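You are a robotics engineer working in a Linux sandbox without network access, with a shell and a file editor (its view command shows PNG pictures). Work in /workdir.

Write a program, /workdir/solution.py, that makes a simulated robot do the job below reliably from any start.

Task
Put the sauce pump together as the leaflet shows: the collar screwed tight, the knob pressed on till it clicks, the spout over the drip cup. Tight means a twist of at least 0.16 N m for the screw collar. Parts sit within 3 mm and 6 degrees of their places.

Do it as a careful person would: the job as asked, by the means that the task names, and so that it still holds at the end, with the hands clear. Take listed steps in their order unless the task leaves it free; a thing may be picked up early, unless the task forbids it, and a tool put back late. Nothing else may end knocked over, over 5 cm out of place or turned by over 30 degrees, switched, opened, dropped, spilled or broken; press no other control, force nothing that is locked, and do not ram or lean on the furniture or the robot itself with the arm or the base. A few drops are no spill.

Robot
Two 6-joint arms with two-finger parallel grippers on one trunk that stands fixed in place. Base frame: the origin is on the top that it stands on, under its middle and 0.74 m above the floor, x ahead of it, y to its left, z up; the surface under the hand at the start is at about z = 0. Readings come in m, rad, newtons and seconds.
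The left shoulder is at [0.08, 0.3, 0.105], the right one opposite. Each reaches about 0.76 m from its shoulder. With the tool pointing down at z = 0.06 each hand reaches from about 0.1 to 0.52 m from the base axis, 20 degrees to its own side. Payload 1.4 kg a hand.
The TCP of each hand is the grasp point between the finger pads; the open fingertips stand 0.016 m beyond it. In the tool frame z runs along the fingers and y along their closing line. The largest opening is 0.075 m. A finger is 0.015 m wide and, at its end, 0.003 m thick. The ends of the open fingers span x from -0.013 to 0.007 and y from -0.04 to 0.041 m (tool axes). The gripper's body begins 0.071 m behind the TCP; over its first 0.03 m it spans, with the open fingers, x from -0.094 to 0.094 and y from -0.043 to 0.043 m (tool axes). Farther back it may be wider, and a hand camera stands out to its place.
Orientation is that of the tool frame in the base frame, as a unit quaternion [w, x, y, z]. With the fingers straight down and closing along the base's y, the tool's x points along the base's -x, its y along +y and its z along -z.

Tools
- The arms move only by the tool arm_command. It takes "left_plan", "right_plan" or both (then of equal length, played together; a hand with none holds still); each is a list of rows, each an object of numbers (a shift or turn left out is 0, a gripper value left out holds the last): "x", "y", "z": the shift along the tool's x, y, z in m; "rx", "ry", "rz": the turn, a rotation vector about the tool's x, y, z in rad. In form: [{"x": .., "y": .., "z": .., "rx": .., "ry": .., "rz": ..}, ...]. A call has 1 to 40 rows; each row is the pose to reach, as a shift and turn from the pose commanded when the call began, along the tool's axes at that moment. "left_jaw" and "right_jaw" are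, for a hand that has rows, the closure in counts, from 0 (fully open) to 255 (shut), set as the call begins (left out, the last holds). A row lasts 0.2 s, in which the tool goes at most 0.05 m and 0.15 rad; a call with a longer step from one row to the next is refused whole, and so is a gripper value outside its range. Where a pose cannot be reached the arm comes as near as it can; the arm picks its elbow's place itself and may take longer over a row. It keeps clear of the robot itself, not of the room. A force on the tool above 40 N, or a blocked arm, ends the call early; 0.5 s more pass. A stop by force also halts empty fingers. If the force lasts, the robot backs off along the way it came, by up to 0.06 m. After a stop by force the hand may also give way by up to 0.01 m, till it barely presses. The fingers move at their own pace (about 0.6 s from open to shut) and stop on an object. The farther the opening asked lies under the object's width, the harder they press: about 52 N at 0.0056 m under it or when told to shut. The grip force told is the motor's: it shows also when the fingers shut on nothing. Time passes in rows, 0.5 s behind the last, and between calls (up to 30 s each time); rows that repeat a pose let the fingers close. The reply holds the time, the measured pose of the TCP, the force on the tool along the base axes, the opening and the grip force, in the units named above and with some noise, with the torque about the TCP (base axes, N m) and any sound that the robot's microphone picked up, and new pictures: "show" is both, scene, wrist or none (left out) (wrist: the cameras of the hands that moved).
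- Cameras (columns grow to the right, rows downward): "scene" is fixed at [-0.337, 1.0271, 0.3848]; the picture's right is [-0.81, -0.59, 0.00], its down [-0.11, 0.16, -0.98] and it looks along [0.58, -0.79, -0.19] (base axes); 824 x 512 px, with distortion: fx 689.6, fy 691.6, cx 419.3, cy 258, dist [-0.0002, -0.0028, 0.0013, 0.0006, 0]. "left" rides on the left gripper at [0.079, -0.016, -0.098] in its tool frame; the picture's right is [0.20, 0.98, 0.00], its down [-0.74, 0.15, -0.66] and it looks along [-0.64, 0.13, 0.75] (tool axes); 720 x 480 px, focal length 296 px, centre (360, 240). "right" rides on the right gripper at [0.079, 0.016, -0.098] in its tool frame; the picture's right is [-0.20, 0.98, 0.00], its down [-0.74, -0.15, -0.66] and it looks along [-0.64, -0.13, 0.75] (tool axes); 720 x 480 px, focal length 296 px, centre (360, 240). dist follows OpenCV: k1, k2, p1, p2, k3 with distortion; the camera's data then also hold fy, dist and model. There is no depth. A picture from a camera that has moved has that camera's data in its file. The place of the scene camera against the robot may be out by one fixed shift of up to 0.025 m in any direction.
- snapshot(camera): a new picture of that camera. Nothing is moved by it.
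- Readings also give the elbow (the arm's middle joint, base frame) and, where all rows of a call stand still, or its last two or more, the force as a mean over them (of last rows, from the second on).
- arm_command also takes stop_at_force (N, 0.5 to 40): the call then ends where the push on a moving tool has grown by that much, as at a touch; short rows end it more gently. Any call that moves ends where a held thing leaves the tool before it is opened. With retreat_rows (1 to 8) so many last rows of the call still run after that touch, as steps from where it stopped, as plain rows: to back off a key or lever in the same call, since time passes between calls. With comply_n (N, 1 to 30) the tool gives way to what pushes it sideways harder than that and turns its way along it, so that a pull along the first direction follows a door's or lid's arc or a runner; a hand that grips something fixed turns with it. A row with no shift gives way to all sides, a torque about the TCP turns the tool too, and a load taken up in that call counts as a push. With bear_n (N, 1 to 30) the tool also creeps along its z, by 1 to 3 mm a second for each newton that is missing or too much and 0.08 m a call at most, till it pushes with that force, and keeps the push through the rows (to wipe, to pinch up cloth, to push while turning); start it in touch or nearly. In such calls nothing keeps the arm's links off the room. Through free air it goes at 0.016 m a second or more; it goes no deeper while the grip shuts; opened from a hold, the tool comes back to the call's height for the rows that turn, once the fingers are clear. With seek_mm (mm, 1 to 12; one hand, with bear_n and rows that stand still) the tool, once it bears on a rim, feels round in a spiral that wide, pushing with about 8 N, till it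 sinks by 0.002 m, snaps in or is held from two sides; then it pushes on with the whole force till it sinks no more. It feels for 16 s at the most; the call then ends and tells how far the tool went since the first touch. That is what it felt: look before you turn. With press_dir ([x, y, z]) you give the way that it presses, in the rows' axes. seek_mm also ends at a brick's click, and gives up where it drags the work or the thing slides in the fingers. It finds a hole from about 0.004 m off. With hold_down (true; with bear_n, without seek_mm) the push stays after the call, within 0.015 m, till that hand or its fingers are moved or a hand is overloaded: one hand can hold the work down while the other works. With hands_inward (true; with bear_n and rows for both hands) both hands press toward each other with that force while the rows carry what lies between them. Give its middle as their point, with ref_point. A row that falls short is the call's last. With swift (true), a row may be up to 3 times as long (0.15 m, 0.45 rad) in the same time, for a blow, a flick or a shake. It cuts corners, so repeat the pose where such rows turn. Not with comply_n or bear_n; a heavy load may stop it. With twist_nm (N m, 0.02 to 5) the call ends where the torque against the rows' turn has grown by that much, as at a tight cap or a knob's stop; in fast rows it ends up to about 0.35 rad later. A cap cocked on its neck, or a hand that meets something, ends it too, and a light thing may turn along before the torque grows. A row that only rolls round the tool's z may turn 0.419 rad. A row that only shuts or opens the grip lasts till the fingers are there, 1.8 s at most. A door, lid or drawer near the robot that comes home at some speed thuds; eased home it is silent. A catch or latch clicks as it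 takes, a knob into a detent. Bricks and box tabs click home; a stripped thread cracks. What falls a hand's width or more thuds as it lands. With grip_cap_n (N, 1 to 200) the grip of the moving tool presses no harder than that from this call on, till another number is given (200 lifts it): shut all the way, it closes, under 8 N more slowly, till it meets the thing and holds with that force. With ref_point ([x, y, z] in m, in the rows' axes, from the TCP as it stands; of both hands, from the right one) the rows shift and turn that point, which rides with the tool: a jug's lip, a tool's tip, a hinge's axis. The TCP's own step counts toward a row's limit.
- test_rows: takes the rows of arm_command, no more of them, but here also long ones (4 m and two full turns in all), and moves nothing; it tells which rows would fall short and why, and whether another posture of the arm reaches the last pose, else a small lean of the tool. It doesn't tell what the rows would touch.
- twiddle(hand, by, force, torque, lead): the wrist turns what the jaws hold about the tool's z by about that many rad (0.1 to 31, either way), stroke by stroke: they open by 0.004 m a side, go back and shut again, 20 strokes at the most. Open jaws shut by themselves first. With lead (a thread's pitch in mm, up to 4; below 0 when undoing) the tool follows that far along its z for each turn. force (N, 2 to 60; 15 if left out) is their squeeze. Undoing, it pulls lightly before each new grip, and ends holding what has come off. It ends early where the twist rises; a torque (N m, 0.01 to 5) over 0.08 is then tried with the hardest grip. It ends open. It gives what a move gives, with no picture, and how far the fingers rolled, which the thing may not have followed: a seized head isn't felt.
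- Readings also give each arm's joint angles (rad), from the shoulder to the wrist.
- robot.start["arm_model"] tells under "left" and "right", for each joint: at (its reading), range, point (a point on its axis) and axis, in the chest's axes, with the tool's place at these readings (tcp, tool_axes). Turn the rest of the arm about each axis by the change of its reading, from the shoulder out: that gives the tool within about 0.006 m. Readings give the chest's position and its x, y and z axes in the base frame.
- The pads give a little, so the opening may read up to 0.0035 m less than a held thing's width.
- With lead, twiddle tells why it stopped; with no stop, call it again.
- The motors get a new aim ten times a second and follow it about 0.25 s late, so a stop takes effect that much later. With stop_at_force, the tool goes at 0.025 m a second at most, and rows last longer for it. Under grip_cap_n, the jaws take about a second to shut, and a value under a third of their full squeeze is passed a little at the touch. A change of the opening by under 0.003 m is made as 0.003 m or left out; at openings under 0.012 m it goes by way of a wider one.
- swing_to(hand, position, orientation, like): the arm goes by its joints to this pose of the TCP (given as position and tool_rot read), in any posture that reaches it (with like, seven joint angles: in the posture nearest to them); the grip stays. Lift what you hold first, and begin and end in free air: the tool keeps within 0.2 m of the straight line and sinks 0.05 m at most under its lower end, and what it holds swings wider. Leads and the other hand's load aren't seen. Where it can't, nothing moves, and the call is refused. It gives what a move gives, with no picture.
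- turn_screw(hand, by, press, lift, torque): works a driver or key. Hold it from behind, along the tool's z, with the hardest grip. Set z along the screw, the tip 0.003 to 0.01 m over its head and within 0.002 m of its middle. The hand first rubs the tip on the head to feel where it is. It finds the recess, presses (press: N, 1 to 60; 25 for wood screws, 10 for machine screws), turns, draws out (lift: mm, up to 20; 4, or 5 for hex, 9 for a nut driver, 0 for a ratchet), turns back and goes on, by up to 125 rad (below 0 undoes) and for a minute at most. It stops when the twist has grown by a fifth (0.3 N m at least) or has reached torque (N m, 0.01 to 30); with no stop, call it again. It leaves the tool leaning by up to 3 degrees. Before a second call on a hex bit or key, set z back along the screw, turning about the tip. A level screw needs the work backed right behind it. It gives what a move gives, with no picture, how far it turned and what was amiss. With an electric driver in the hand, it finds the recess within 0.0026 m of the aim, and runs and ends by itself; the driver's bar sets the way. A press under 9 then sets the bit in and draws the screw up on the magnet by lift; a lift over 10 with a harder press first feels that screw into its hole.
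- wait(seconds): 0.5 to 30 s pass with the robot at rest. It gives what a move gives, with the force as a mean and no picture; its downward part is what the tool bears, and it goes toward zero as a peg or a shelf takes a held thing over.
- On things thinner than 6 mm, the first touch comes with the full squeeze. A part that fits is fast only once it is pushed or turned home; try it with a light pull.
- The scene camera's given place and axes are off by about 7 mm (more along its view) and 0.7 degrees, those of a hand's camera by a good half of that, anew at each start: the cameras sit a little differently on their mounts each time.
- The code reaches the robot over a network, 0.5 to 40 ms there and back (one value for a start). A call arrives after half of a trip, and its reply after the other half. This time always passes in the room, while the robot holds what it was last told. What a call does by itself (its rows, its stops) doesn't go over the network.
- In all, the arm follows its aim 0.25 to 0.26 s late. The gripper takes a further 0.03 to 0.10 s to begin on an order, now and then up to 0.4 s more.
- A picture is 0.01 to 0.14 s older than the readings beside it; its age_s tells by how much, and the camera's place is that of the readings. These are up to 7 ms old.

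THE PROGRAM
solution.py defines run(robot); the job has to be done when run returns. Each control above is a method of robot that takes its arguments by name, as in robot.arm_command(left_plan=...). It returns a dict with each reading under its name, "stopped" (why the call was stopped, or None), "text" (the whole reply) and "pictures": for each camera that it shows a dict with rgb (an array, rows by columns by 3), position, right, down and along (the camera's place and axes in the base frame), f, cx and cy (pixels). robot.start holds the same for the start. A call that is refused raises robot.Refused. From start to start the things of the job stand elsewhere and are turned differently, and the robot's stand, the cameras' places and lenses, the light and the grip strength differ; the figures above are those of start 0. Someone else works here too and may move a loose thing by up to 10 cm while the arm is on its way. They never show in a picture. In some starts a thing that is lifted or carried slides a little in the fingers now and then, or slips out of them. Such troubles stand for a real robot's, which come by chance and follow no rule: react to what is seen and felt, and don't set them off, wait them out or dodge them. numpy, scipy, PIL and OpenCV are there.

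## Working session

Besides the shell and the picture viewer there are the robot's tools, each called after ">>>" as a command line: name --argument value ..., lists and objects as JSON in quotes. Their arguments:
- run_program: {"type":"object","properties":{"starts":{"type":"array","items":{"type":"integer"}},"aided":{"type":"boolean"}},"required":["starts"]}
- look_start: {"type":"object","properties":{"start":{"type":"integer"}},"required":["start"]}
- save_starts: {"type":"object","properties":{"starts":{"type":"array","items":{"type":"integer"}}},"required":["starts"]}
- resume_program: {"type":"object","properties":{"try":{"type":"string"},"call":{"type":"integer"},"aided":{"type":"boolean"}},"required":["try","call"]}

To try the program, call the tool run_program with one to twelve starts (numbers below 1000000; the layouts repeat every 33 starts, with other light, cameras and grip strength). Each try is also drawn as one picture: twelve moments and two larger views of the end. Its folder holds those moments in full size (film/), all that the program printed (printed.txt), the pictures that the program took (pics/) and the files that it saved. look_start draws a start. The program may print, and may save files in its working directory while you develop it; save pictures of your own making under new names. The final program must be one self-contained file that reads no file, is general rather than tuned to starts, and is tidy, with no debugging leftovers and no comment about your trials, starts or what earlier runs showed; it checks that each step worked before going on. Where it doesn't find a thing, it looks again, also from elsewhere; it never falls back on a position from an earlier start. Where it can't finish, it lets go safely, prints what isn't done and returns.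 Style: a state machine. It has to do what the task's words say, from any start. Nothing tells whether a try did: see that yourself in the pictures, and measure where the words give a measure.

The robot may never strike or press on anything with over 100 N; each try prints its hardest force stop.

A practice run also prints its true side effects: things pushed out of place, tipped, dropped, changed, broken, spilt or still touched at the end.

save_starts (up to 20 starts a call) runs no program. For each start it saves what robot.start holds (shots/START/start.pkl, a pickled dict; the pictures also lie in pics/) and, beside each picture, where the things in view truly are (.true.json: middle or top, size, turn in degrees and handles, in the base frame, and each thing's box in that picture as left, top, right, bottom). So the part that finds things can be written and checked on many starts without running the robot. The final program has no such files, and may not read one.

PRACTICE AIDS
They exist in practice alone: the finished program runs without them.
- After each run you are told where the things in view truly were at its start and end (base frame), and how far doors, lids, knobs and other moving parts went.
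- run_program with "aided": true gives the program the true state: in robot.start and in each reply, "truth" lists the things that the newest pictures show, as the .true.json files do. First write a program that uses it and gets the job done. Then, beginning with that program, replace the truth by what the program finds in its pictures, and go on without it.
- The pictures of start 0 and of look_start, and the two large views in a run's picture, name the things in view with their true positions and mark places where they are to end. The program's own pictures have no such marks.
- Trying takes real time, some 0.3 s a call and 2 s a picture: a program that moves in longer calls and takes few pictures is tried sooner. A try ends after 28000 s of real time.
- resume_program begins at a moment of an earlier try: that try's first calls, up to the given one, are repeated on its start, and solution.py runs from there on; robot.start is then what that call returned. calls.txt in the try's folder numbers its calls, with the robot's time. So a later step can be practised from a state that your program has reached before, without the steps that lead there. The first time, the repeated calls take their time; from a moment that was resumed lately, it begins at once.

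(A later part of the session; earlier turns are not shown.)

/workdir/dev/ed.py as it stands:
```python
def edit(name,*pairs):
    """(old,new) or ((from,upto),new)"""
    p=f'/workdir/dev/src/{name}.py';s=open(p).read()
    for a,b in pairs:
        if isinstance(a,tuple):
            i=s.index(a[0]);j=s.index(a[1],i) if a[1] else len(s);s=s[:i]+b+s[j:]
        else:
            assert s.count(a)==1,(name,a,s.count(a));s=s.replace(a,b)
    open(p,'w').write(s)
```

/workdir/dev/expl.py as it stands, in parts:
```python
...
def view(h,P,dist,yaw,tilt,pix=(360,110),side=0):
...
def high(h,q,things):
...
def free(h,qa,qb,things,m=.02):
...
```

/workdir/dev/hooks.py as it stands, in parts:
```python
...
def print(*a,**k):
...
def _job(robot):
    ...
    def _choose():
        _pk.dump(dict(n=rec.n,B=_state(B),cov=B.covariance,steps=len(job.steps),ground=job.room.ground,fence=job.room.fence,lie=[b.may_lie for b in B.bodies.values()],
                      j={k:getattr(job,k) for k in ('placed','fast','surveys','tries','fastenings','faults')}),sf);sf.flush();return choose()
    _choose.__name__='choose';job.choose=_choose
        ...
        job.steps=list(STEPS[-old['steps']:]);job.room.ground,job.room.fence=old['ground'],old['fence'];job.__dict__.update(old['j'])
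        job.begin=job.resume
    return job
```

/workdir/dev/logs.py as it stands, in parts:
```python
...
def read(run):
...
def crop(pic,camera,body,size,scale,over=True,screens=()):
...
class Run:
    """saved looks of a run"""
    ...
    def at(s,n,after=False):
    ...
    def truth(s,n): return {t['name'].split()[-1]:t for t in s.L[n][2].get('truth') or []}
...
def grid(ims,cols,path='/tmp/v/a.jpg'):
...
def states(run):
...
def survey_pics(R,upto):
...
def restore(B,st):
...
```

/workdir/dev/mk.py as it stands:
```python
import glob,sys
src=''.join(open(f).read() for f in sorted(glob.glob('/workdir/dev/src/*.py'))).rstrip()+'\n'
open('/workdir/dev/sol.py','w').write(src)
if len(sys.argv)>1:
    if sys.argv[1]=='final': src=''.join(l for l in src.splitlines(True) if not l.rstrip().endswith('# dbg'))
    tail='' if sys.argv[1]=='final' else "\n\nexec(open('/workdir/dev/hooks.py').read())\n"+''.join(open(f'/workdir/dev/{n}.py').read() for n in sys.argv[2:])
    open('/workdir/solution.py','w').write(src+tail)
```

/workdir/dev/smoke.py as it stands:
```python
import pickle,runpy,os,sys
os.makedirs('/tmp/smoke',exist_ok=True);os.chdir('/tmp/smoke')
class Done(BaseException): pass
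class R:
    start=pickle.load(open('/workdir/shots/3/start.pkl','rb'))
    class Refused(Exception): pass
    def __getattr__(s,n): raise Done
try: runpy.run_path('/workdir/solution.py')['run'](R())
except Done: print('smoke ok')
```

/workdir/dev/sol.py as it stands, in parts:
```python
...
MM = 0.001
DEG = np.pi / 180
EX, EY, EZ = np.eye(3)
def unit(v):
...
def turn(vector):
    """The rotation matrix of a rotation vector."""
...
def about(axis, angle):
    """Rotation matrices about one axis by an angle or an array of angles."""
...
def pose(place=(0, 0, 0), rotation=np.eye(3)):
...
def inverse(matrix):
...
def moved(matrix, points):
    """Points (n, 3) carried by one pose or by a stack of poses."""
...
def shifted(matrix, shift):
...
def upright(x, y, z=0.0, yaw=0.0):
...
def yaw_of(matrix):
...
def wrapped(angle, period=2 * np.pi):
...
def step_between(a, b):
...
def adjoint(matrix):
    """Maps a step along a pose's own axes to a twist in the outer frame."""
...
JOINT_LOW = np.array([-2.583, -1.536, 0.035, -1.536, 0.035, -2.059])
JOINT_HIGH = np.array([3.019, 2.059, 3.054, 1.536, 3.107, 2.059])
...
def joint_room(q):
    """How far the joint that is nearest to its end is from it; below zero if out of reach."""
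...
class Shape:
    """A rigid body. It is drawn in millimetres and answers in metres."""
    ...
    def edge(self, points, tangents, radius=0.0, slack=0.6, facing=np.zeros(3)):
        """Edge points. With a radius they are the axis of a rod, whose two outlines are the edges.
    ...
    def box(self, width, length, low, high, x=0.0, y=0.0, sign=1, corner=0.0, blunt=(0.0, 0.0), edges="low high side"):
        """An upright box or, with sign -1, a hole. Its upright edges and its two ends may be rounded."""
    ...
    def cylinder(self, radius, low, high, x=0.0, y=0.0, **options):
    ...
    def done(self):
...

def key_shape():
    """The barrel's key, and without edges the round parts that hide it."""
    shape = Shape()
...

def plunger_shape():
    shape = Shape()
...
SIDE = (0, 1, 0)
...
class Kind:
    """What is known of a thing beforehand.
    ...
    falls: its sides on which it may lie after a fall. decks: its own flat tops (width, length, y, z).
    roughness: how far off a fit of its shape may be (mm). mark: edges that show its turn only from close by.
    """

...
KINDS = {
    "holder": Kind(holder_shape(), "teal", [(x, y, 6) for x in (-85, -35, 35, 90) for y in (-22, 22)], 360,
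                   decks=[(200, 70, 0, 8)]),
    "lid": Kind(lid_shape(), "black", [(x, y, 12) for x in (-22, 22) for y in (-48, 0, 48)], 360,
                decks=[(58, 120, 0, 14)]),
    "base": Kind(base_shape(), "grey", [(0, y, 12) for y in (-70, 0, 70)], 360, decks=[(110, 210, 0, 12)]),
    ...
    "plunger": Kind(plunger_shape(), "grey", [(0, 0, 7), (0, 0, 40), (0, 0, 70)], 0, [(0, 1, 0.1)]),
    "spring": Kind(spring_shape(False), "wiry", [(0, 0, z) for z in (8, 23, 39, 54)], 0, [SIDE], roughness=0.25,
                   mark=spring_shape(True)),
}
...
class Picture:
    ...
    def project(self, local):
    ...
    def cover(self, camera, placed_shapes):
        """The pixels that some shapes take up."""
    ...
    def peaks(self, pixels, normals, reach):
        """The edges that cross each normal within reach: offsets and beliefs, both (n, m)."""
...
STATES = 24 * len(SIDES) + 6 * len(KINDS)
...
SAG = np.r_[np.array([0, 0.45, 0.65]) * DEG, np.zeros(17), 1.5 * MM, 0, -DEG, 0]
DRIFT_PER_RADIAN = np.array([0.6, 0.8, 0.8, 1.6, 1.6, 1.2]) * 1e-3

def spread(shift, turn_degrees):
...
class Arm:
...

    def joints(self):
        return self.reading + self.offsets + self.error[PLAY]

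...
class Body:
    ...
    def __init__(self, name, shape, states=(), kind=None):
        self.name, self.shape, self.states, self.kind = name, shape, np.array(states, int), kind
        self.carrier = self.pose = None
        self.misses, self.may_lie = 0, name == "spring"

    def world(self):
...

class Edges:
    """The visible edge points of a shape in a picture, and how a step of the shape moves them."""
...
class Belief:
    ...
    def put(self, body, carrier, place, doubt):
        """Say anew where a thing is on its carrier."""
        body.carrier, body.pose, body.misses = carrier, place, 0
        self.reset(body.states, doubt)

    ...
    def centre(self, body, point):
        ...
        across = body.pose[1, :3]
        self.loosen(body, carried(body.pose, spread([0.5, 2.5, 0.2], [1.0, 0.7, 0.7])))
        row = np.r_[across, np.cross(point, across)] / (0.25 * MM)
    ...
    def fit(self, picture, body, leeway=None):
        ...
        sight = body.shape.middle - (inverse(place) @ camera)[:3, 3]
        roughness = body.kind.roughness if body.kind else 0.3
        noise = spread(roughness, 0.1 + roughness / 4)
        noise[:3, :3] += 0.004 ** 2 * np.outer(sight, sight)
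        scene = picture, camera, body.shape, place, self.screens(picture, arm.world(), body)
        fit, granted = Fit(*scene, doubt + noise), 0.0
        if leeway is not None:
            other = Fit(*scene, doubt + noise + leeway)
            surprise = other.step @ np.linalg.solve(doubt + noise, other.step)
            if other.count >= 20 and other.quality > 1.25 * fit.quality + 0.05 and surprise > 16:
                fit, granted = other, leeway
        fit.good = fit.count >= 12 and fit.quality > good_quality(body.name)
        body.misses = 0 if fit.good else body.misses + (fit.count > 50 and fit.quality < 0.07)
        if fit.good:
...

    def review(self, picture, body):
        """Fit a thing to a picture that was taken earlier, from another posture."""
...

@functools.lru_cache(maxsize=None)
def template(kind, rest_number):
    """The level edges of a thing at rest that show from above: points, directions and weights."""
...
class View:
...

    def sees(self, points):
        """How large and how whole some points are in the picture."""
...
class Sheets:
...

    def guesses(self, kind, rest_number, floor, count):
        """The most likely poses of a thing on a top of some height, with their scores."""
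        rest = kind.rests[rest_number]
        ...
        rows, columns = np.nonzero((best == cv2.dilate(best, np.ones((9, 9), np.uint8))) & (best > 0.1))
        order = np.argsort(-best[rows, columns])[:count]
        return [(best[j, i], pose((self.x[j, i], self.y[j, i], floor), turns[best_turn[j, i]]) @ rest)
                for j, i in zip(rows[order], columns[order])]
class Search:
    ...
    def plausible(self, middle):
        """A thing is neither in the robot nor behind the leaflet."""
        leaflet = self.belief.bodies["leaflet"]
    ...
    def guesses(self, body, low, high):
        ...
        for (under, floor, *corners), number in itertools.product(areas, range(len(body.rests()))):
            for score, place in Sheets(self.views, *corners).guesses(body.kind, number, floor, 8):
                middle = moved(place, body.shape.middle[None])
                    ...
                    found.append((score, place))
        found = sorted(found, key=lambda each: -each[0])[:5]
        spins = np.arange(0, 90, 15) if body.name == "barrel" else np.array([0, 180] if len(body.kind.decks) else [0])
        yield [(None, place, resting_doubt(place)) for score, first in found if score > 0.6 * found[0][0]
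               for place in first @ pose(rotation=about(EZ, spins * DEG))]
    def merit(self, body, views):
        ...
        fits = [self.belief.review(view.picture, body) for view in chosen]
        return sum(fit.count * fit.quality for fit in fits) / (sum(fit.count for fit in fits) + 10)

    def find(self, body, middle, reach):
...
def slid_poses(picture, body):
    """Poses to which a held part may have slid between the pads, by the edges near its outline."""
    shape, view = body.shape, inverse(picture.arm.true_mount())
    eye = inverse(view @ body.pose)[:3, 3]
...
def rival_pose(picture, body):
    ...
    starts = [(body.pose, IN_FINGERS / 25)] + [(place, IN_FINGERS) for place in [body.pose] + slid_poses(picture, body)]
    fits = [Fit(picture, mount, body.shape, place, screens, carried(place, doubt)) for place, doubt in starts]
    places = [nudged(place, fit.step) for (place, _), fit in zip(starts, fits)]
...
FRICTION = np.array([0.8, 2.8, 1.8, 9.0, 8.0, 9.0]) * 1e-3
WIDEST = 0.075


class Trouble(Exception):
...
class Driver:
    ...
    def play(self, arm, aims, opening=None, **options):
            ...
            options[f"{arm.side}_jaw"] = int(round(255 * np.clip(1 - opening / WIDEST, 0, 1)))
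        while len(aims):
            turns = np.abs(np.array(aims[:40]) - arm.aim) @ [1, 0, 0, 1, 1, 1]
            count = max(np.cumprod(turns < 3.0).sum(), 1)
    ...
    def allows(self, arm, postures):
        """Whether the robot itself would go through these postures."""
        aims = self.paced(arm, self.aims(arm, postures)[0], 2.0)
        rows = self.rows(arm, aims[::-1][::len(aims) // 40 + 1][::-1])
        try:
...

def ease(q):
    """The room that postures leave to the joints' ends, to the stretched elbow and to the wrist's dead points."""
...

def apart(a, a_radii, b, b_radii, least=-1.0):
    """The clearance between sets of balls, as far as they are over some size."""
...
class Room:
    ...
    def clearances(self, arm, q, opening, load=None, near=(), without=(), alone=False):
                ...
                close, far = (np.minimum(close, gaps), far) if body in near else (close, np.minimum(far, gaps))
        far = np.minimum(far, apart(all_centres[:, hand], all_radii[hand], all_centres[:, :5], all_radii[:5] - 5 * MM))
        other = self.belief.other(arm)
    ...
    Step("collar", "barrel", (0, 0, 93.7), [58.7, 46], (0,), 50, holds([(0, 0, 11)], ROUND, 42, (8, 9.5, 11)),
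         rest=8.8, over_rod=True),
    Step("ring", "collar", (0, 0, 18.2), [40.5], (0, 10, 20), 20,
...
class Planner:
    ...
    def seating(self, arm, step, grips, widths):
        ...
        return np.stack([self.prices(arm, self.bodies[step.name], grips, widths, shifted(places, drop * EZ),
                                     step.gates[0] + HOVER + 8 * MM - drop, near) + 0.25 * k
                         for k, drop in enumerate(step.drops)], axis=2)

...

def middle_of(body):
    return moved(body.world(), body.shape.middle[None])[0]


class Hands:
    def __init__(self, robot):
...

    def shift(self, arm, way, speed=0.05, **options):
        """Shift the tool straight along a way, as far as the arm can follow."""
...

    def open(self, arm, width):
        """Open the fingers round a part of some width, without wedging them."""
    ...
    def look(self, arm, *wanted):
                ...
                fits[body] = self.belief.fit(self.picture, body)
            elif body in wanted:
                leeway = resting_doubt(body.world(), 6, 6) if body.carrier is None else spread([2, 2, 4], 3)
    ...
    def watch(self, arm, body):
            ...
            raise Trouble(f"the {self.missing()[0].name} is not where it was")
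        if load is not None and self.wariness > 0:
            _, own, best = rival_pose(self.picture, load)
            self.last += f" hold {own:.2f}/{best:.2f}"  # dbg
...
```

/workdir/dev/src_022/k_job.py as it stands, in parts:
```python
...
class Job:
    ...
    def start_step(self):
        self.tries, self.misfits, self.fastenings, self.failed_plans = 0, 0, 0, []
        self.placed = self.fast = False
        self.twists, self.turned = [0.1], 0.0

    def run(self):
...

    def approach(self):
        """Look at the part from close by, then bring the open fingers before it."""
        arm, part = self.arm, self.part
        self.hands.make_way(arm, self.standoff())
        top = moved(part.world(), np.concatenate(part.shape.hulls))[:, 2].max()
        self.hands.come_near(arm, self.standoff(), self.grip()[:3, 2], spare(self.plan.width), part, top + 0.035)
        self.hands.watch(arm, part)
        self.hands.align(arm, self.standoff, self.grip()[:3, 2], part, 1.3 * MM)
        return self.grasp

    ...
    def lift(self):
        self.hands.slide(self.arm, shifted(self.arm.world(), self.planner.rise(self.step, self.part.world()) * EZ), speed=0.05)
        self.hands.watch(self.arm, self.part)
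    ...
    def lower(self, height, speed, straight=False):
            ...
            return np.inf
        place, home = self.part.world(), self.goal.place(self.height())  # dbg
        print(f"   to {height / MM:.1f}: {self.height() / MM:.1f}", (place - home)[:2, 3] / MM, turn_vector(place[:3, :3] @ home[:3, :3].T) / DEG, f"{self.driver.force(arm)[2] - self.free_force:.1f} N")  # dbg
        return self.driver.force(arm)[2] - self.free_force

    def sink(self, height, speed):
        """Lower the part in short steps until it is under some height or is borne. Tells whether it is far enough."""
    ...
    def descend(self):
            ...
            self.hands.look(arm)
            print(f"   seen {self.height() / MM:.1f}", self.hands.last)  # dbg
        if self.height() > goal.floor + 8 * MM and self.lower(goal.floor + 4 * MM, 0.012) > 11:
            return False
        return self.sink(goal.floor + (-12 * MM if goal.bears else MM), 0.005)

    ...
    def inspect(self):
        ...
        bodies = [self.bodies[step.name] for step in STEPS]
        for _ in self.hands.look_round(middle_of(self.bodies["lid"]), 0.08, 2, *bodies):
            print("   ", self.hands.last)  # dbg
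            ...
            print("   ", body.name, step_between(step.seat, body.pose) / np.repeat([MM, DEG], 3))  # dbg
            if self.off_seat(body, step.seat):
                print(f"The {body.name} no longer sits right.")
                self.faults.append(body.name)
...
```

```bash
cd /workdir/dev; cat > x.py <<'EOF'
from ed import edit
import re
edit('c_models',
(('def key_shape():','def plunger_shape'),'''def key_shape(yaw):
    """The barrel's key at some turn, and without edges the round parts that hide it."""
    shape = Shape()
    shape.cylinder(15.6, 0, 76, edges="")
    shape.box(33, 33, 76, 86, edges="low side")
    shape.cylinder(24, 86, 92, edges="")
    return shape.done()


def spring_shape():
    """The spring as a plain tube, which is the same at any turn."""
    shape = Shape()
    shape.cylinder(11.2, 0.7, 61.3)
    shape.cylinder(9.3, 0.7, 61.3, sign=-1, edges="low high")
    return shape.done()


def coil_shape(yaw):
    """The spring with its coils, at some turn."""
    shape, turns = Shape(), np.linspace(0, 9, 360)
    shape.cylinder(11.2, 0.7, 61.3, edges="")
    shape.cylinder(10.95, 0.7, 61.3, sign=-1, edges="")
    wire = np.c_[about(EZ, 2 * np.pi * turns + yaw)[:, :2, 0] * 10.25, np.interp(turns, (0, 1, 8, 9), (1, 3.2, 58.9, 61.1))]
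    shape.edge(wire, np.gradient(wire, axis=0), 0.9, 2.5)
    return shape.done()


'''),
('def key_shape(yaw):\n    """The barrel\'s key at some turn, and','def key_shape():\n    """The barrel\'s key, and'),
('''    roughness: how far off a fit of its shape may be (mm). mark: edges that show its turn only from close by.
''','''    roughness: how far off a fit of its shape may be (mm). mark: edges that show its turn only from close by.
'''),
('''    "spring": Kind(spring_shape(False), "wiry", [(0, 0, z) for z in (8, 23, 39, 54)], 0, [SIDE], roughness=0.25,
                   mark=spring_shape(True)),''','''    "spring": Kind(spring_shape(), "wiry", [(0, 0, z) for z in (8, 23, 39, 54)], 0, [SIDE], roughness=0.8,
                   mark=coil_shape(0)),'''),
('def coil_shape(yaw):','@functools.lru_cache(maxsize=None)\ndef coil_shape(yaw):'),
)
edit('e_belief',
('''        self.misses, self.may_lie = 0, name == "spring"
''','''        self.misses, self.turn_votes, self.may_lie, self.fast = 0, 0.0, name == "spring", False
'''),
('''        body.carrier, body.pose, body.misses = carrier, place, 0
''','''        body.carrier, body.pose, body.shape, body.misses, body.turn_votes = carrier, place, body.kind.shape, 0, 0.0
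'''),
('spread([0.5, 2.5, 0.2], [1.0, 0.7, 0.7])','spread([0.5, 2.5, 0.2], [1.0, 1.5, 0.7])'),
('''        roughness = body.kind.roughness if body.kind else 0.3
        noise = spread(roughness, 0.1 + roughness / 4)
''','''        plain = body.kind is not None and body.shape is body.kind.shape
        roughness = body.kind.roughness if plain else 0.3
        noise = spread(roughness, 0.1 + roughness / 4 + np.array([0, 0, 15 * (body.kind is not None and not plain)]))
'''),
('''        fit, granted = Fit(*scene, doubt + noise), 0.0
''','''        fit, granted = Fit(*scene, doubt + noise), 0.0
'''),
('''            if other.count >= 20 and other.quality > 1.25 * fit.quality + 0.05 and surprise > 16:
                fit, granted = other, leeway
        fit.good = fit.count >= 12 and fit.quality > good_quality(body.name)
''','''            if other.count >= 20 and other.quality > 1.25 * fit.quality + 0.05 and (
                    surprise > 16 or fit.quality <= good_quality(body.name)):
                fit, granted = other, leeway
        fit.good = fit.count >= 12 and fit.quality > good_quality(body.name)
'''),
('''    def review(self, picture, body):''','''    def find_turn(self, picture, body):
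        """Find at which turn about its axis a thing's mark has best fitted the pictures. Tells whether that is news."""
        arm, yaws = picture.arm, np.arange(TURNS) / TURNS * (body.kind.period or 2 * np.pi)
        camera, screens, votes = arm.camera_at(arm.joints()), self.screens(picture, arm.world(), body), np.zeros(TURNS)
        for k, yaw in enumerate(yaws):
            edges = Edges(picture, camera, body.kind.mark, body.world() @ upright(0, 0, 0, yaw), screens, 1.5)
            if edges.count >= 3:
                offsets, beliefs = picture.peaks(edges.pixels, edges.normals, 3)
                votes[k] = ((beliefs * np.exp(-0.5 * (offsets / 1.2) ** 2)).max(1) - 0.15).sum()
        body.turn_votes = votes = 0.7 * body.turn_votes + votes
        best, shape = votes.argmax(), body.shape
        if votes[best] < 3:
            return False
        if not body.kind.period:
            body.shape = coil_shape(yaws[best])
            return body.shape is not shape
        if votes[best] < 1.3 * votes[[-1, 0, 1]].max() + 1:
            return False
        spin, change = upright(0, 0, 0, wrapped(yaws[best], body.kind.period)), np.eye(STATES)
        change[np.ix_(body.states, body.states)] = adjoint(inverse(spin))
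        body.pose, body.turn_votes = body.pose @ spin, np.roll(votes, -best)
        self.covariance = change @ self.covariance @ change.T
        self.loosen(body, spread(0, [0, 0, 3]))
        return True

    def review(self, picture, body):'''),
('DRIFT_PER_RADIAN =','TURNS = 30\nDRIFT_PER_RADIAN ='),
('''    def joints(self):
''','''    def room(self, q):
        """How far the joint that is nearest to its end is from it, both truly and as read."""
        return np.minimum(joint_room(q), joint_room(q - self.offsets))

    def ease(self, q):
        """The room that postures leave to the joints' ends, to the stretched elbow and to the wrist's dead points."""
        others = np.minimum((q[..., 2] - 0.6) / 2.5, 1.3 - np.abs(q[..., 4] - np.pi / 2))
        return np.minimum(self.room(q), np.nan_to_num(others))

    def joints(self):
'''),
)
edit('h_room',(('def ease(q):','def apart'),''),('all_radii[:5] - 5 * MM','all_radii[:5] - 2 * MM'))
for f in ('h_room','i_planner','j_hands'):
    p=f'src/{f}.py';s=open(p).read();s=re.sub(r'(?<![\w.])ease\(','arm.ease(',s);s=re.sub(r'(?<![\w.])joint_room\(','arm.room(',s);open(p,'w').write(s)
edit('g_driver',
('''        while len(aims):
''','''        aims = np.clip(aims, JOINT_LOW + 0.002, JOINT_HIGH - 0.002)
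        while len(aims):
'''),('np.abs(np.array(aims[:40]) - arm.aim)','np.abs(aims[:40] - arm.aim)'),
('''        aims = self.paced(arm, self.aims(arm, postures)[0], 2.0)
''','''        aims = np.clip(self.paced(arm, self.aims(arm, postures)[0], 2.0), JOINT_LOW + 0.002, JOINT_HIGH - 0.002)
'''))
edit('g_driver',('''        aims = np.clip(aims, JOINT_LOW + 0.002, JOINT_HIGH - 0.002)
''','''        aims = np.clip(aims, *AIM_RANGE)
'''),('JOINT_LOW + 0.002, JOINT_HIGH - 0.002)\n        rows','*AIM_RANGE)\n        rows'),('WIDEST = 0.075\n','WIDEST = 0.075\nAIM_RANGE = JOINT_LOW + 0.002, JOINT_HIGH - 0.002\n'))
edit('f_search',
('''    def sees(self, points):''','''    def crossings(self, shape, place):
        """How many edges run across a round thing between its two ends."""
        (pixels, ways), local = self.edges(), moved(inverse(self.camera) @ place, np.array([shape.low, shape.high]) * EZ)
        inside = self.picture.cover(self.camera, [(shape, place)])[pixels[:, 1], pixels[:, 0]] > 0
        axis, width = unit(np.diff(self.picture.project(local), axis=0)[0]), 2 * shape.high[0] / local[:, 2].mean()
        return (np.abs(ways[inside] @ axis) < 0.75).sum() / (width * self.picture.focal)

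    def sees(self, points):'''),
('''    def guesses(self, kind, rest_number, floor, count):
        """The most likely poses of a thing on a top of some height, with their scores."""''','''    def guesses(self, kind, rest_number, floor):
        """The most likely poses of a thing on a top of some height, with their scores."""'''),
('[:count]\n','[:60]\n'),
('.guesses(body.kind, number, floor, 8)','.guesses(body.kind, number, floor)'),
('''found = sorted(found, key=lambda each: -each[0])[:5]''','''found = sorted(found, key=lambda each: -each[0])[:10 if body.kind.colour == "wiry" else 5]'''),
('''if score > 0.6 * found[0][0]''','''if score > 0.5 * found[0][0]'''),
('''        return sum(fit.count * fit.quality for fit in fits) / (sum(fit.count for fit in fits) + 10)
''','''        merit = sum(fit.count * fit.quality for fit in fits) / (sum(fit.count for fit in fits) + 10)
        if body.kind.colour == "wiry" and chosen:
            merit *= np.clip(np.mean([view.crossings(body.shape, body.world()) for view in chosen]) / 4, 0, 1.3)
        return merit
'''),
('''        """A thing is neither in the robot nor behind the leaflet."""''','''        """A thing is neither in the robot nor in or behind the leaflet."""'''),
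)
edit('i_planner',
('near) + 0.25 * k\n                         for k, drop in enumerate(step.drops)]','near) + 30 * (drop - step.drops[0])\n                         for drop in step.drops]'),
('''         rest=8.8, over_rod=True),''','''         rest=8.8, over_rod=True, play=(0.3, 0.4, 0.3, 1.2)),'''),
)
edit('j_hands',
(('    def shift(self, arm, way','    def open(self'),'''    def shift(self, arm, way, speed=0.05, lean=0.0, **options):
        """Shift the tool straight along a way, as far as the arm can follow. It may lean outward for that."""
        start, postures = arm.world(), []
        across, least = about(EZ, outward(arm, start[:3, 3]))[:, 1], min(0.01, arm.room(arm.joints()) - 0.003)
        for part in np.arange(1, 13) / 12:
            q = arm.joints_for(pose(start[:3, 3] + part * way, about(across, -np.linspace(0, part * lean, 9)) @ start[:3, :3]))
            if not (arm.room(q) > least).any():
                break
            postures.append(q[np.argmax(arm.room(q) > least)])
        if postures:
            self.driver.follow(arm, postures, speed / 0.21, **options)

    def back_out(self, arm):
        """Draw the open fingers back along themselves or else, if the robot will not, upward."""
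        try:
            self.shift(arm, -STANDOFF * arm.world()[:3, 2], lean=20 * DEG)
        except Stopped:
            self.shift(arm, STANDOFF * EZ, lean=20 * DEG)
        self.driver.pin(arm)

'''),
('elif body in wanted:','elif body in wanted and not body.fast:'),
('''        if load is not None and self.wariness > 0:
''','''        for each in dict.fromkeys((body, load)):
            if each and each.kind.mark and not isinstance(each.carrier, Body) and fits[each].count >= 12:
                if self.belief.find_turn(self.picture, each):
                    fit = self.belief.fit(self.picture, each)
                    self.last += f" turn {fit.quality:.2f}/{fit.count:.0f} {yaw_of(each.world()) / DEG:.0f} v{each.turn_votes.max():.0f}"  # dbg
        if load is not None and self.wariness > 0:
'''),
)
edit('k_job',
('''        self.placed = self.fast = False
        self.twists, self.turned = [0.1], 0.0
''','''        self.placed, self.twists, self.turned = False, [0.1], 0.0
'''),
('''        arm, part = self.arm, self.part
        self.hands.make_way(arm, self.standoff())
''','''        arm, part, planned = self.arm, self.part, self.grip()
        self.hands.make_way(arm, self.standoff())
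'''),
('''        self.hands.align(arm, self.standoff, self.grip()[:3, 2], part, 1.3 * MM)
''','''        if np.linalg.norm(step_between(planned, self.grip())[3:]) > 9 * DEG:
            raise Trouble("it is turned otherwise than it seemed")
        self.hands.align(arm, self.standoff, self.grip()[:3, 2], part, 1.3 * MM)
        if not self.driver.allows(arm, arm.joints_for(np.array([self.grip(), self.lifted(self.grip())]))):
            raise Trouble("the robot would not take it in this way")
'''),
('''    def approach(self):''','''    def lifted(self, tool):
        return shifted(tool, (self.step.rest if self.placed else self.planner.rise(self.step, self.part.world())) * EZ)

    def approach(self):'''),
('shifted(self.arm.world(), self.planner.rise(self.step, self.part.world()) * EZ), speed=0.05)','self.lifted(self.arm.world()), speed=0.05)'),
('''        place, home = self.part.world(), self.goal.place(self.height())  # dbg
        print(f"   to''','''        place, home = self.part.world(), self.goal.place(self.height())
        print(f"   to'''),
('''        return self.driver.force(arm)[2] - self.free_force

''','''        return np.inf if np.linalg.norm((place - home)[:2, 3]) > 4.5 * MM else self.driver.force(arm)[2] - self.free_force

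'''),
('''            print(f"   seen {self.height() / MM:.1f}", self.hands.last)  # dbg
''','''            print(f"   seen {self.height() / MM:.1f}", self.hands.last)  # dbg
            if gate == goal.gates[0] and gate > goal.floor + 14 * MM and not self.sink(gate - 8 * MM, 0.006):
                return False
'''),
('''middle_of(self.bodies["lid"]), 0.08, 2, *bodies)''','''middle_of(self.bodies["lid"]), 0.08, 3)'''),
('''            if self.off_seat(body, step.seat):
                print(f"The {body.name} no longer''','''            if body.misses >= 2 or self.off_seat(body, step.seat):
                print(f"The {body.name} no longer'''),
)
p='src/k_job.py';s=open(p).read();s=s.replace('self.fast','self.part.fast').replace('self.part.fasten','self.fasten');open(p,'w').write(s)
p='hooks.py';s=open(p).read();s=s.replace("'placed','fast',","'placed',").replace("job.begin=job.resume","job.begin=job.resume;B.bodies['collar'].fast=len(job.steps)<4;B.bodies['knob'].fast=len(job.steps)<2");open(p,'w').write(s)
EOF
python x.py && python mk.py && grep -n "part.fast" src/k_job.py | cut -c1-160; cat > t_turn.py <<'EOF'
from logs import *
name=sys.argv[1]
for run in sys.argv[2:]:
    R=Run(run);o=[];k=0;first=True
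    ns=[n for n in R.looks if R.looks[n][2]==[name] or dict(zip(KINDS,R.looks[n][4][2]))[name][0] in('left','right')]
    for n in ns[:7]:
        B,pic,_=R.at(n,True);b=B.bodies[name]
        if isinstance(b.carrier,Body) or not b.known(): break
        T=R.truth(n).get(name)
        if name=='barrel': b.turn_votes=0.
        t0=time.time();news=B.find_turn(pic,b);t=time.time()-t0;p0=b.world();f=B.fit(pic,b)
        if name=='barrel': o.append('%s%d:%.0f(%.0f) q%.2f'%('H' if b.carrier else '',news,wrapped(T['yaw']-yaw_of(b.world())/DEG,90) if T else 99,b.turn_votes.max(),f.quality))
        else: o.append('%s%d:%d(%.0f) q%.2f/%.0f'%('H' if b.carrier else '',news,b.turn_votes.argmax(),b.turn_votes.max(),f.quality,f.count))
    print(run,' | '.join(o),'%.1fs'%t,flush=True)
EOF
export OMP_NUM_THREADS=1; python t_turn.py barrel 022_start{3,10,14,8,25,19} & python t_turn.py spring 022_start{3,10,14,8,25,19}; wait
```

```text
274:        while not self.part.fast and angle > end:
281:            self.part.fast = min(self.twists[-2:]) > idle + TIGHT or self.twists[-1] > idle + 1.4 * TIGHT or wound > 45 * DEG
285:        if self.part.fast and self.height() > 3.5 * MM:
286:            self.part.fast = False
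293:        return self.release if self.part.fast else self.regrip
336:        self.part.fast = self.part.fast or (self.placed and self.part.name == "knob" and self.clicked())
338:            loose = self.placed and not self.part.fast
359:        return seen or self.part.fast or any(fits[part].quality > 0.15 and fits[part].count > 30
371:        loose = self.placed and not self.part.fast
372:        if not self.part.fast and self.off_seat(part, shifted(goal.seat, loose * np.clip(self.height(), 0, self.step.rest) * EZ)):
022_start3 0:-0(33) q0.47 | 0:-0(32) q0.46 | H0:-1(33) q0.52 | H0:-0(22) q0.51 | H0:-0(29) q0.47 | H0:-0(24) q0.46 | H0:0(10) q0.38 0.1s
022_start3 1:3(386) q0.39/399 | 1:4(666) q0.39/472 | H1:6(774) q0.34/476 | H0:6(870) q0.31/463 | H0:6(937) q0.28/471 | H0:6(980) q0.30/463 | H0:6(1005) q0.28/457 0.2s
022_start10 1:-0(21) q0.37 | 1:-0(21) q0.40 | H1:1(23) q0.42 | H1:0(22) q0.43 | H1:0(20) q0.41 | H1:-1(18) q0.41 | H1:-1(21) q0.40 0.1s
022_start14 0:1(26) q0.41 | 0:1(26) q0.41 | H0:1(24) q0.47 | H0:0(25) q0.44 | H0:1(20) q0.41 | H0:1(19) q0.42 | H0:0(20) q0.39 0.1s
022_start10 1:5(230) q0.13/53 | 1:2(373) q0.07/49 | 1:27(554) q0.29/420 | 0:27(705) q0.27/469 | H0:27(741) q0.22/488 | H1:29(778) q0.27/475 | H1:0(799) q0.23/468 0.2s
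022_start8 0:20(15) q0.30 | 1:8(15) q0.35 | 1:-1(18) q0.35 | H1:-1(17) q0.39 | H1:-1(21) q0.35 | H1:-0(19) q0.37 | H1:-0(20) q0.37 0.1s
022_start14 1:29(285) q0.21/388 | 1:28(494) q0.20/437 | H1:27(586) q0.22/439 | H0:27(669) q0.18/437 | H1:26(713) q0.22/437 | H1:25(750) q0.19/438 | H0:25(751) q0.14/435 0.2s
022_start25 0:-0(20) q0.35 | 0:-0(19) q0.35 | H0:-0(22) q0.39 | H0:-1(12) q0.35 | H0:-0(16) q0.33 | H0:-0(16) q0.33 | H0:-1(15) q0.33 0.1s
022_start19 0:-0(26) q0.41 | 0:-0(28) q0.43 | H0:0(30) q0.50 | H0:0(29) q0.40 | H0:0(28) q0.44 | H0:0(27) q0.44 | H0:1(28) q0.44 0.1s
022_start8 1:22(313) q0.29/410 | 0:22(535) q0.30/449 | H0:22(613) q0.27/459 | H0:22(663) q0.33/458 | H0:22(697) q0.30/456 | H0:22(714) q0.30/458 | H1:21(722) q0.20/458 0.2s
022_start25 1:13(58) q0.07/142 | 1:19(29) q0.05/57 | 0:2(-2) q0.02/68 | 1:2(10) q0.02/177 | 0:12(-36) q0.06/63 | 0:10(-57) q0.07/66 | 0:10(-33) q0.03/161 0.2s
022_start19 1:3(305) q0.20/444 | 0:3(526) q0.20/426 | 0:3(672) q0.19/434 | H0:3(730) q0.19/476 | H1:2(791) q0.25/462 | H0:2(831) q0.22/467 | H1:1(853) q0.22/459 0.2s
```

```bash
cd /workdir/dev; cat > x.py <<'EOF'
from ed import edit
edit('e_belief',
('''        self.carrier = self.pose = None
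''','''        self.carrier = self.pose = self.detail = None
'''),
('''body.carrier, body.pose, body.shape, body.misses, body.turn_votes = carrier, place, body.kind.shape, 0, 0.0''',
 '''body.carrier, body.pose, body.detail, body.misses, body.turn_votes = carrier, place, None, 0, 0.0'''),
(('        plain = body.kind is not None','        noise[:3, :3] +='),'''        detailed = body.detail is not None and np.linalg.norm(sight) < CLOSE
        roughness = body.kind.roughness if body.kind and not detailed else 0.3
        noise = spread(roughness, 0.1 + roughness / 4 + 15 * detailed * EZ)
'''),
('scene = picture, camera, body.shape, place,','scene = picture, camera, body.detail if detailed else body.shape, place,'),
('''        fit, granted = Fit(*scene, doubt + noise), 0.0
''','''        fit, granted, enough = Fit(*scene, doubt + noise), 0.0, 0.1 if detailed else good_quality(body.name)
'''),
('''            if other.count >= 20 and other.quality > 1.25 * fit.quality + 0.05 and (
                    surprise > 16 or fit.quality <= good_quality(body.name)):
''','''            if other.count >= 20 and other.quality > 1.25 * fit.quality + 0.05 and (surprise > 16 or fit.quality < enough):
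'''),
('fit.count >= 12 and fit.quality > good_quality(body.name)','fit.count >= 12 and fit.quality > enough'),
('''        for k, yaw in enumerate(yaws):
''','''        if not body.kind.period and np.linalg.norm(middle_of(body) - camera[:3, 3]) > CLOSE:
            return False
        for k, yaw in enumerate(yaws):
'''),
('best, shape = votes.argmax(), body.shape','best, detail = votes.argmax(), body.detail'),
('''            body.shape = coil_shape(yaws[best])
            return body.shape is not shape
''','''            body.detail = coil_shape(yaws[best])
            return body.detail is not detail
'''),
('TURNS = 30\n','TURNS = 30\nCLOSE = 0.2\n'),
('''class Edges:''','''def middle_of(body):
    return moved(body.world(), body.shape.middle[None])[0]


class Edges:'''),
)
edit('j_hands',(('def middle_of','class Hands'),''))
edit('f_search',('shape, view = body.shape, inverse(picture.arm.true_mount())','shape, view = body.detail or body.shape, inverse(picture.arm.true_mount())'),
('fits = [Fit(picture, mount, body.shape, place','fits = [Fit(picture, mount, body.detail or body.shape, place'))
EOF
python x.py && python mk.py && cat > t_turn2.py <<'EOF'
from logs import *
for run in sys.argv[1:]:
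    R=Run(run);o=[];name='spring'
    ns=[n for n in R.looks if R.looks[n][2]==[name] or dict(zip(KINDS,R.looks[n][4][2]))[name][0] in('left','right')]
    for n in ns[:8]:
        B,pic,_=R.at(n,True);b=B.bodies[name]
        if isinstance(b.carrier,Body) or not b.known(): break
        news=B.find_turn(pic,b);f=B.fit(pic,b);f=B.fit(pic,b);s='%s%d:%d d%.0f q%.2f/%.0f'%('H' if b.carrier else '',news,np.argmax(b.turn_votes),1e3*np.linalg.norm(middle_of(b)-pic.camera()[:3,3]),f.quality,f.count)
        if b.carrier:
            t0=time.time();p,own,best=rival_pose(pic,b);s+=' r%.2f/%.2f %.1fs'%(own,best,time.time()-t0)
        o.append(s)
    print(run,' | '.join(o),flush=True)
EOF
export OMP_NUM_THREADS=1; python t_turn2.py 022_start{3,10,14} & python t_turn2.py 022_start{8,19}; wait
```

```text
022_start3 1:3 d189 q0.38/405 | 1:4 d174 q0.38/462 | H1:6 d130 q0.32/485 r0.29/0.29 0.4s | H0:6 d130 q0.30/478 r0.27/0.28 0.4s | H0:6 d131 q0.28/478 r0.25/0.26 0.4s | H0:6 d131 q0.29/475 r0.27/0.27 0.4s | H0:6 d131 q0.28/471 r0.23/0.24 0.4s
022_start8 1:22 d196 q0.28/415 | 0:22 d184 q0.29/451 | H0:22 d144 q0.28/451 r0.26/0.27 0.4s | H0:22 d144 q0.32/468 r0.30/0.31 0.3s | H0:22 d145 q0.30/459 r0.28/0.29 0.4s | H0:22 d145 q0.29/462 r0.28/0.29 0.4s | H1:21 d145 q0.30/463 r0.29/0.30 0.3s | H1:22 d146 q0.20/467 r0.23/0.26 0.4s
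022_start10 0:0 d337 q0.30/52 | 0:0 d321 q0.48/43 | 1:27 d193 q0.29/410 | 0:27 d179 q0.27/473 | H0:27 d140 q0.22/474 r0.21/0.21 0.5s | H1:29 d140 q0.26/473 r0.23/0.26 0.4s | H1:0 d140 q0.24/459 r0.22/0.23 0.4s | H0:0 d140 q0.24/450 r0.21/0.23 0.4s
022_start19 1:3 d177 q0.20/442 | 0:3 d180 q0.22/428 | 0:3 d180 q0.20/427 | H0:3 d138 q0.20/478 r0.18/0.19 0.4s | H1:2 d138 q0.23/477 r0.22/0.22 0.4s | H0:2 d137 q0.21/479 r0.18/0.23 0.4s | H1:1 d138 q0.22/455 r0.20/0.21 0.3s | H0:1 d138 q0.23/459 r0.21/0.21 0.3s
022_start14 1:29 d191 q0.19/389 | 1:28 d176 q0.20/435 | H1:27 d137 q0.22/441 r0.20/0.20 0.4s | H0:27 d137 q0.22/434 r0.21/0.21 0.4s | H1:26 d137 q0.22/438 r0.22/0.22 0.4s | H1:25 d137 q0.21/447 r0.21/0.21 0.3s | H0:25 d137 q0.15/456 r0.18/0.19 0.4s
```

```bash
cd /workdir/dev; export OMP_NUM_THREADS=1; cat > t_s2.py <<'EOF'
from logs import *
from t_search import err
for run in sys.argv[1:]:
    R=Run(run);st=states(run)[0];ns,P=survey_pics(R,st['n']);B=R.B;restore(B,st);b=B.bodies['spring'];T={}
    for n in range(st['n']):
        for k,t in R.truth(n).items(): T.setdefault(k,t)
    b.pose=None;S=Search(B,P);t0=time.time();ok=S.find(b,B.bodies['base'].world()[:2,3],.55)
    print(run,len(P),ok,round(S.last,2),err('spring',b,T) if ok else '','%.0fs'%(time.time()-t0),flush=True)
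EOF
python t_s2.py 022_start{3,10,14} & python t_s2.py 022_start{8,19,25}; wait
```

```text
022_start3 26 True 0.59 [ 1.77 -0.27 -0.04  0.  ] 3s
022_start8 26 True 0.55 [ 0.2  -3.83 -0.04  0.  ] 3s
022_start10 26 True 0.56 [ 2.19  0.04 -0.06  0.  ] 4s
022_start19 26 True 0.68 [ 6.75  1.12 -0.03  0.  ] 3s
022_start14 26 True 0.54 [-0.47 -2.82 -0.03  0.  ] 3s
022_start25 44 False 0.09  5s
```

```bash
cd /workdir/dev; export OMP_NUM_THREADS=1; cat > x.py <<'EOF'
from logs import *
run='022_start25'
R=Run(run);st=states(run)[0];ns,P=survey_pics(R,st['n']);B=R.B;restore(B,st);b=B.bodies['spring'];T={}
for n in range(st['n']):
    for k,t in R.truth(n).items(): T.setdefault(k,t)
print(T['spring']);c=np.array(T['spring']['centre'])
b.pose=None;S=Search(B,P)
for g in S.guesses(b,np.array([0,-.5]),np.array([.7,.5])):
    for x in g: print(moved(x[1],b.shape.middle[None])[0],x[1][2,2])
sh=Sheets(S.views,c[:2]-.05,c[:2]+.05)
print([(round(float(s),2),p[:2,3]) for s,p in sh.guesses(b.kind,0,0)])
L=B.bodies['leaflet'];print('leaflet',L.world()[:3,3],yaw_of(L.world())/DEG,T.get('leaflet',{}).get('centre'),moved(inverse(L.world()),c[None]))
bef=B.saved();B.put(b,None,upright(*c[:2]),resting_doubt(np.eye(4)))
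pts=moved(b.world(),b.shape.points[::20]);sg=np.array([v.sees(pts) for v in S.views]);ims=[]
for k in np.argsort(-sg)[:6]:
    v=S.views[k];cam=v.camera;im=crop(v.picture,cam,b,120,3,False)
    cc=v.picture.project(moved(inverse(cam)@b.world(),b.shape.middle[None]))[0];o=np.clip(cc-60,0,v.picture.size-120).astype(int)
    fr=cv2.resize(v.free[o[1]:o[1]+120,o[0]:o[0]+120],None,fx=3,fy=3);im[fr==0,2]=255;ims.append(im);print(round(sg[k],1),v.crossings(b.shape,b.world()),end=';')
print(S.merit(b,6));grid(ims,3)
EOF
python x.py
```

```text
{'name': 'pump spring', 'centre': [0.431, -0.032, 0.031], 'size': [0.024, 0.024, 0.062], 'yaw': 173.0, 'tilt': 0, 'foot_top_z': [0.0, 0.062]}
[ 0.49 -0.13  0.01] 1.5708047675796288e-12
[ 0.09 -0.39  0.01] 1.5708047675796288e-12
[ 0.44 -0.04  0.01] 1.5708047675796288e-12
[0.09 0.35 0.01] 1.5708047675796288e-12
[ 0.04 -0.22  0.01] 1.5708047675796288e-12
[0.04 0.25 0.01] 1.5708047675796288e-12
[ 0.06 -0.2   0.01] 1.5708047675796288e-12
[ 0.43 -0.03  0.03] 1.0
[ 0.08 -0.41  0.01] 1.5708047675796288e-12
[ 0.09 -0.23  0.01] 1.5708047675796288e-12
[(0.37, array([ 0.43, -0.03]))]
leaflet [ 0.58  0.1  -0.  ] -93.00370447528704 [0.569, 0.086, 0.133] [[ 0.14 -0.14  0.03]]
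2.8 5.701304828205717;2.7 3.964849892299673;2.6 2.6330767456998467;2.5 4.354556319263052;2.5 10.295237240117887;2.4 4.363934489510048;0.4985220379542514
```

```bash
cd /workdir/dev; export OMP_NUM_THREADS=1; cat > x.py <<'EOF'
from logs import *
run='022_start25'
R=Run(run);st=states(run)[0];ns,P=survey_pics(R,st['n']);B=R.B;restore(B,st);b=B.bodies['spring']
b.pose=None;S=Search(B,P);m=S.merit
def merit(body,v):
    p=middle_of(body);r=m(body,v);print(v,p*1e3,middle_of(body)*1e3,round(r,2));return r
S.merit=merit
S.find(b,B.bodies['base'].world()[:2,3],.55);print(B.bodies['base'].world()[:2,3])
EOF
python x.py
```

```text
2 [-126.   -113.72   11.2 ] [-124.14 -112.22   11.15] 0.01
2 [-60.     6.28  11.2 ] [-60.     6.28  11.2 ] 0.07
2 [-132.   -212.72   11.2 ] [-132.   -212.72   11.2 ] 0.01
2 [ -93.   -176.72   11.2 ] [ -93.   -176.72   11.2 ] 0.04
2 [ 492.   -128.72   11.2 ] [ 492.   -128.72   11.2 ] 0.0
2 [-102.    114.28   11.2 ] [-100.98  113.73   11.19] 0.09
2 [-144.   -113.72   31.  ] [-144.   -113.72   31.  ] 0.0
2 [-114.   -323.72   11.2 ] [-114.   -323.72   11.2 ] 0.02
2 [438.   -38.72  11.2 ] [442.97 -45.52  11.23] 0.12
2 [-96.    15.28  11.2 ] [-93.97  13.84  11.2 ] 0.09
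6 [438.   -38.72  11.2 ] [444.35 -45.8   11.18] 0.12
6 [-96.    15.28  11.2 ] [-95.74  12.24  11.29] 0.06
6 [-102.    114.28   11.2 ] [-100.98  113.73   11.19] 0.09
[0.28 0.05]
```

```bash
cd /workdir/dev; export OMP_NUM_THREADS=1; cat > x.py <<'EOF'
from ed import edit
edit('f_search',
('''                    found.append((score, place))
        found = sorted(found, key=lambda each: -each[0])[:10 if body.kind.colour == "wiry" else 5]
''','''                    found[number].append((score, place))
        found = [each for some in found for each in sorted(some, key=lambda each: -each[0])[:6]]
        least = 0.5 * max([score for score, _ in found], default=0)
'''),
('holder, found = self.belief.bodies["holder"], []','holder, found = self.belief.bodies["holder"], [[] for _ in body.rests()]'),
('if score > 0.5 * found[0][0]','if score > least'),
('(-0.15, -0.85)','(-0.02, -0.85)'))
EOF
python x.py; python mk.py; python t_s2.py 022_start25; python mk.py dev devrun; python smoke.py 2>&1 | tail -3; (python t_search.py 5 7 8 28 31 & python t_plan.py 3 25; wait) 2>&1 | cut -c1-260
```

```text
022_start25 44 True 0.48 [4.19 0.76 0.05 0.  ] 5s
smoke ok
3 7s cup l0.6/0 jar l0.1/7 lid l1.3/14 bar l1.5/22 bal l1.7/22 spr l1.5/37 plu l0.3/22 col l0.9/22 [l1.2/14] rin l2.5/22 kno r1.6/45 [l1.8/22] spo r1.9/29
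25 7s cup r0.6/0 jar l0.1/7 lid l2.2/29 bar l1.3/22 bal r1.3/22 spr l1.0/22 plu r0.5/29 col l0.9/22 [l1.2/14] rin l1.4/22 kno l0.8/29 [l1.8/22] spo r1.4/29
5 28s hol 44 lid 44 bas 33 lea 42 BAD[ 8. -2. -0. -1.] kno 45 rin 58 bal 61 cup 45 col 45 jar 49 spo 36 bar 35 BAD[  2.   2.  -0. -17.] plu 55 spr 63
7 2s hol 0 MISSING lid 0 MISSING bas 0 MISSING lea 0 MISSING kno 0 MISSING rin 0 MISSING bal 0 MISSING cup 0 MISSING col 0 MISSING jar 0 MISSING spo 0 MISSING bar 0 MISSING plu 0 MISSING spr 0 MISSING
8 31s hol 44 lid 52 bas 38 lea 40 kno 43 rin 62 bal 54 cup 48 col 52 jar 53 spo 40 bar 41 plu 57 spr 58
28 31s hol 41 lid 53 bas 37 lea 42 BAD[ 8.  7. -0.  1.] kno 45 rin 56 BAD[ 7. -1. -0.  0.] bal 52 cup 45 col 44 jar 49 spo 39 BAD[ 7. -1. -2.  0.] bar 38 plu 58 spr 38 BAD[7. 1. 0. 0.]
31 2s hol 0 MISSING lid 0 MISSING bas 0 MISSING lea 0 MISSING kno 0 MISSING rin 0 MISSING bal 0 MISSING cup 0 MISSING col 0 MISSING jar 0 MISSING spo 0 MISSING bar 0 MISSING plu 0 MISSING spr 0 MISSING
```

```bash
cd /workdir/dev; ls ../runs/014_start7/pics | wc -l; ls ../runs/014_start31/pics | wc -l; rm -rf src_023; cp -r src src_023; ls resume.txt 2>/dev/null; cat devrun.py; df -h /workdir | tail -1
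```

```text
6
6
STOP=None
def run(robot):
    t=_time.process_time();job=None
    try: job=_job(robot);job.run()
    except Exception: _tb.print_exc(file=_df);_df.flush();_said.append('CRASH '+_tb.format_exc()[-200:])
    _b.print(' | '.join(k for k,_ in itertools.groupby(_said))[-700:],'(cpu %.0f s, %d MB, %d calls)'%(_time.process_time()-t,_rs.getrusage(0).ru_maxrss//1024,job.driver.robot.n))
/dev/vda        252G  4.5G   77G   6% /
```

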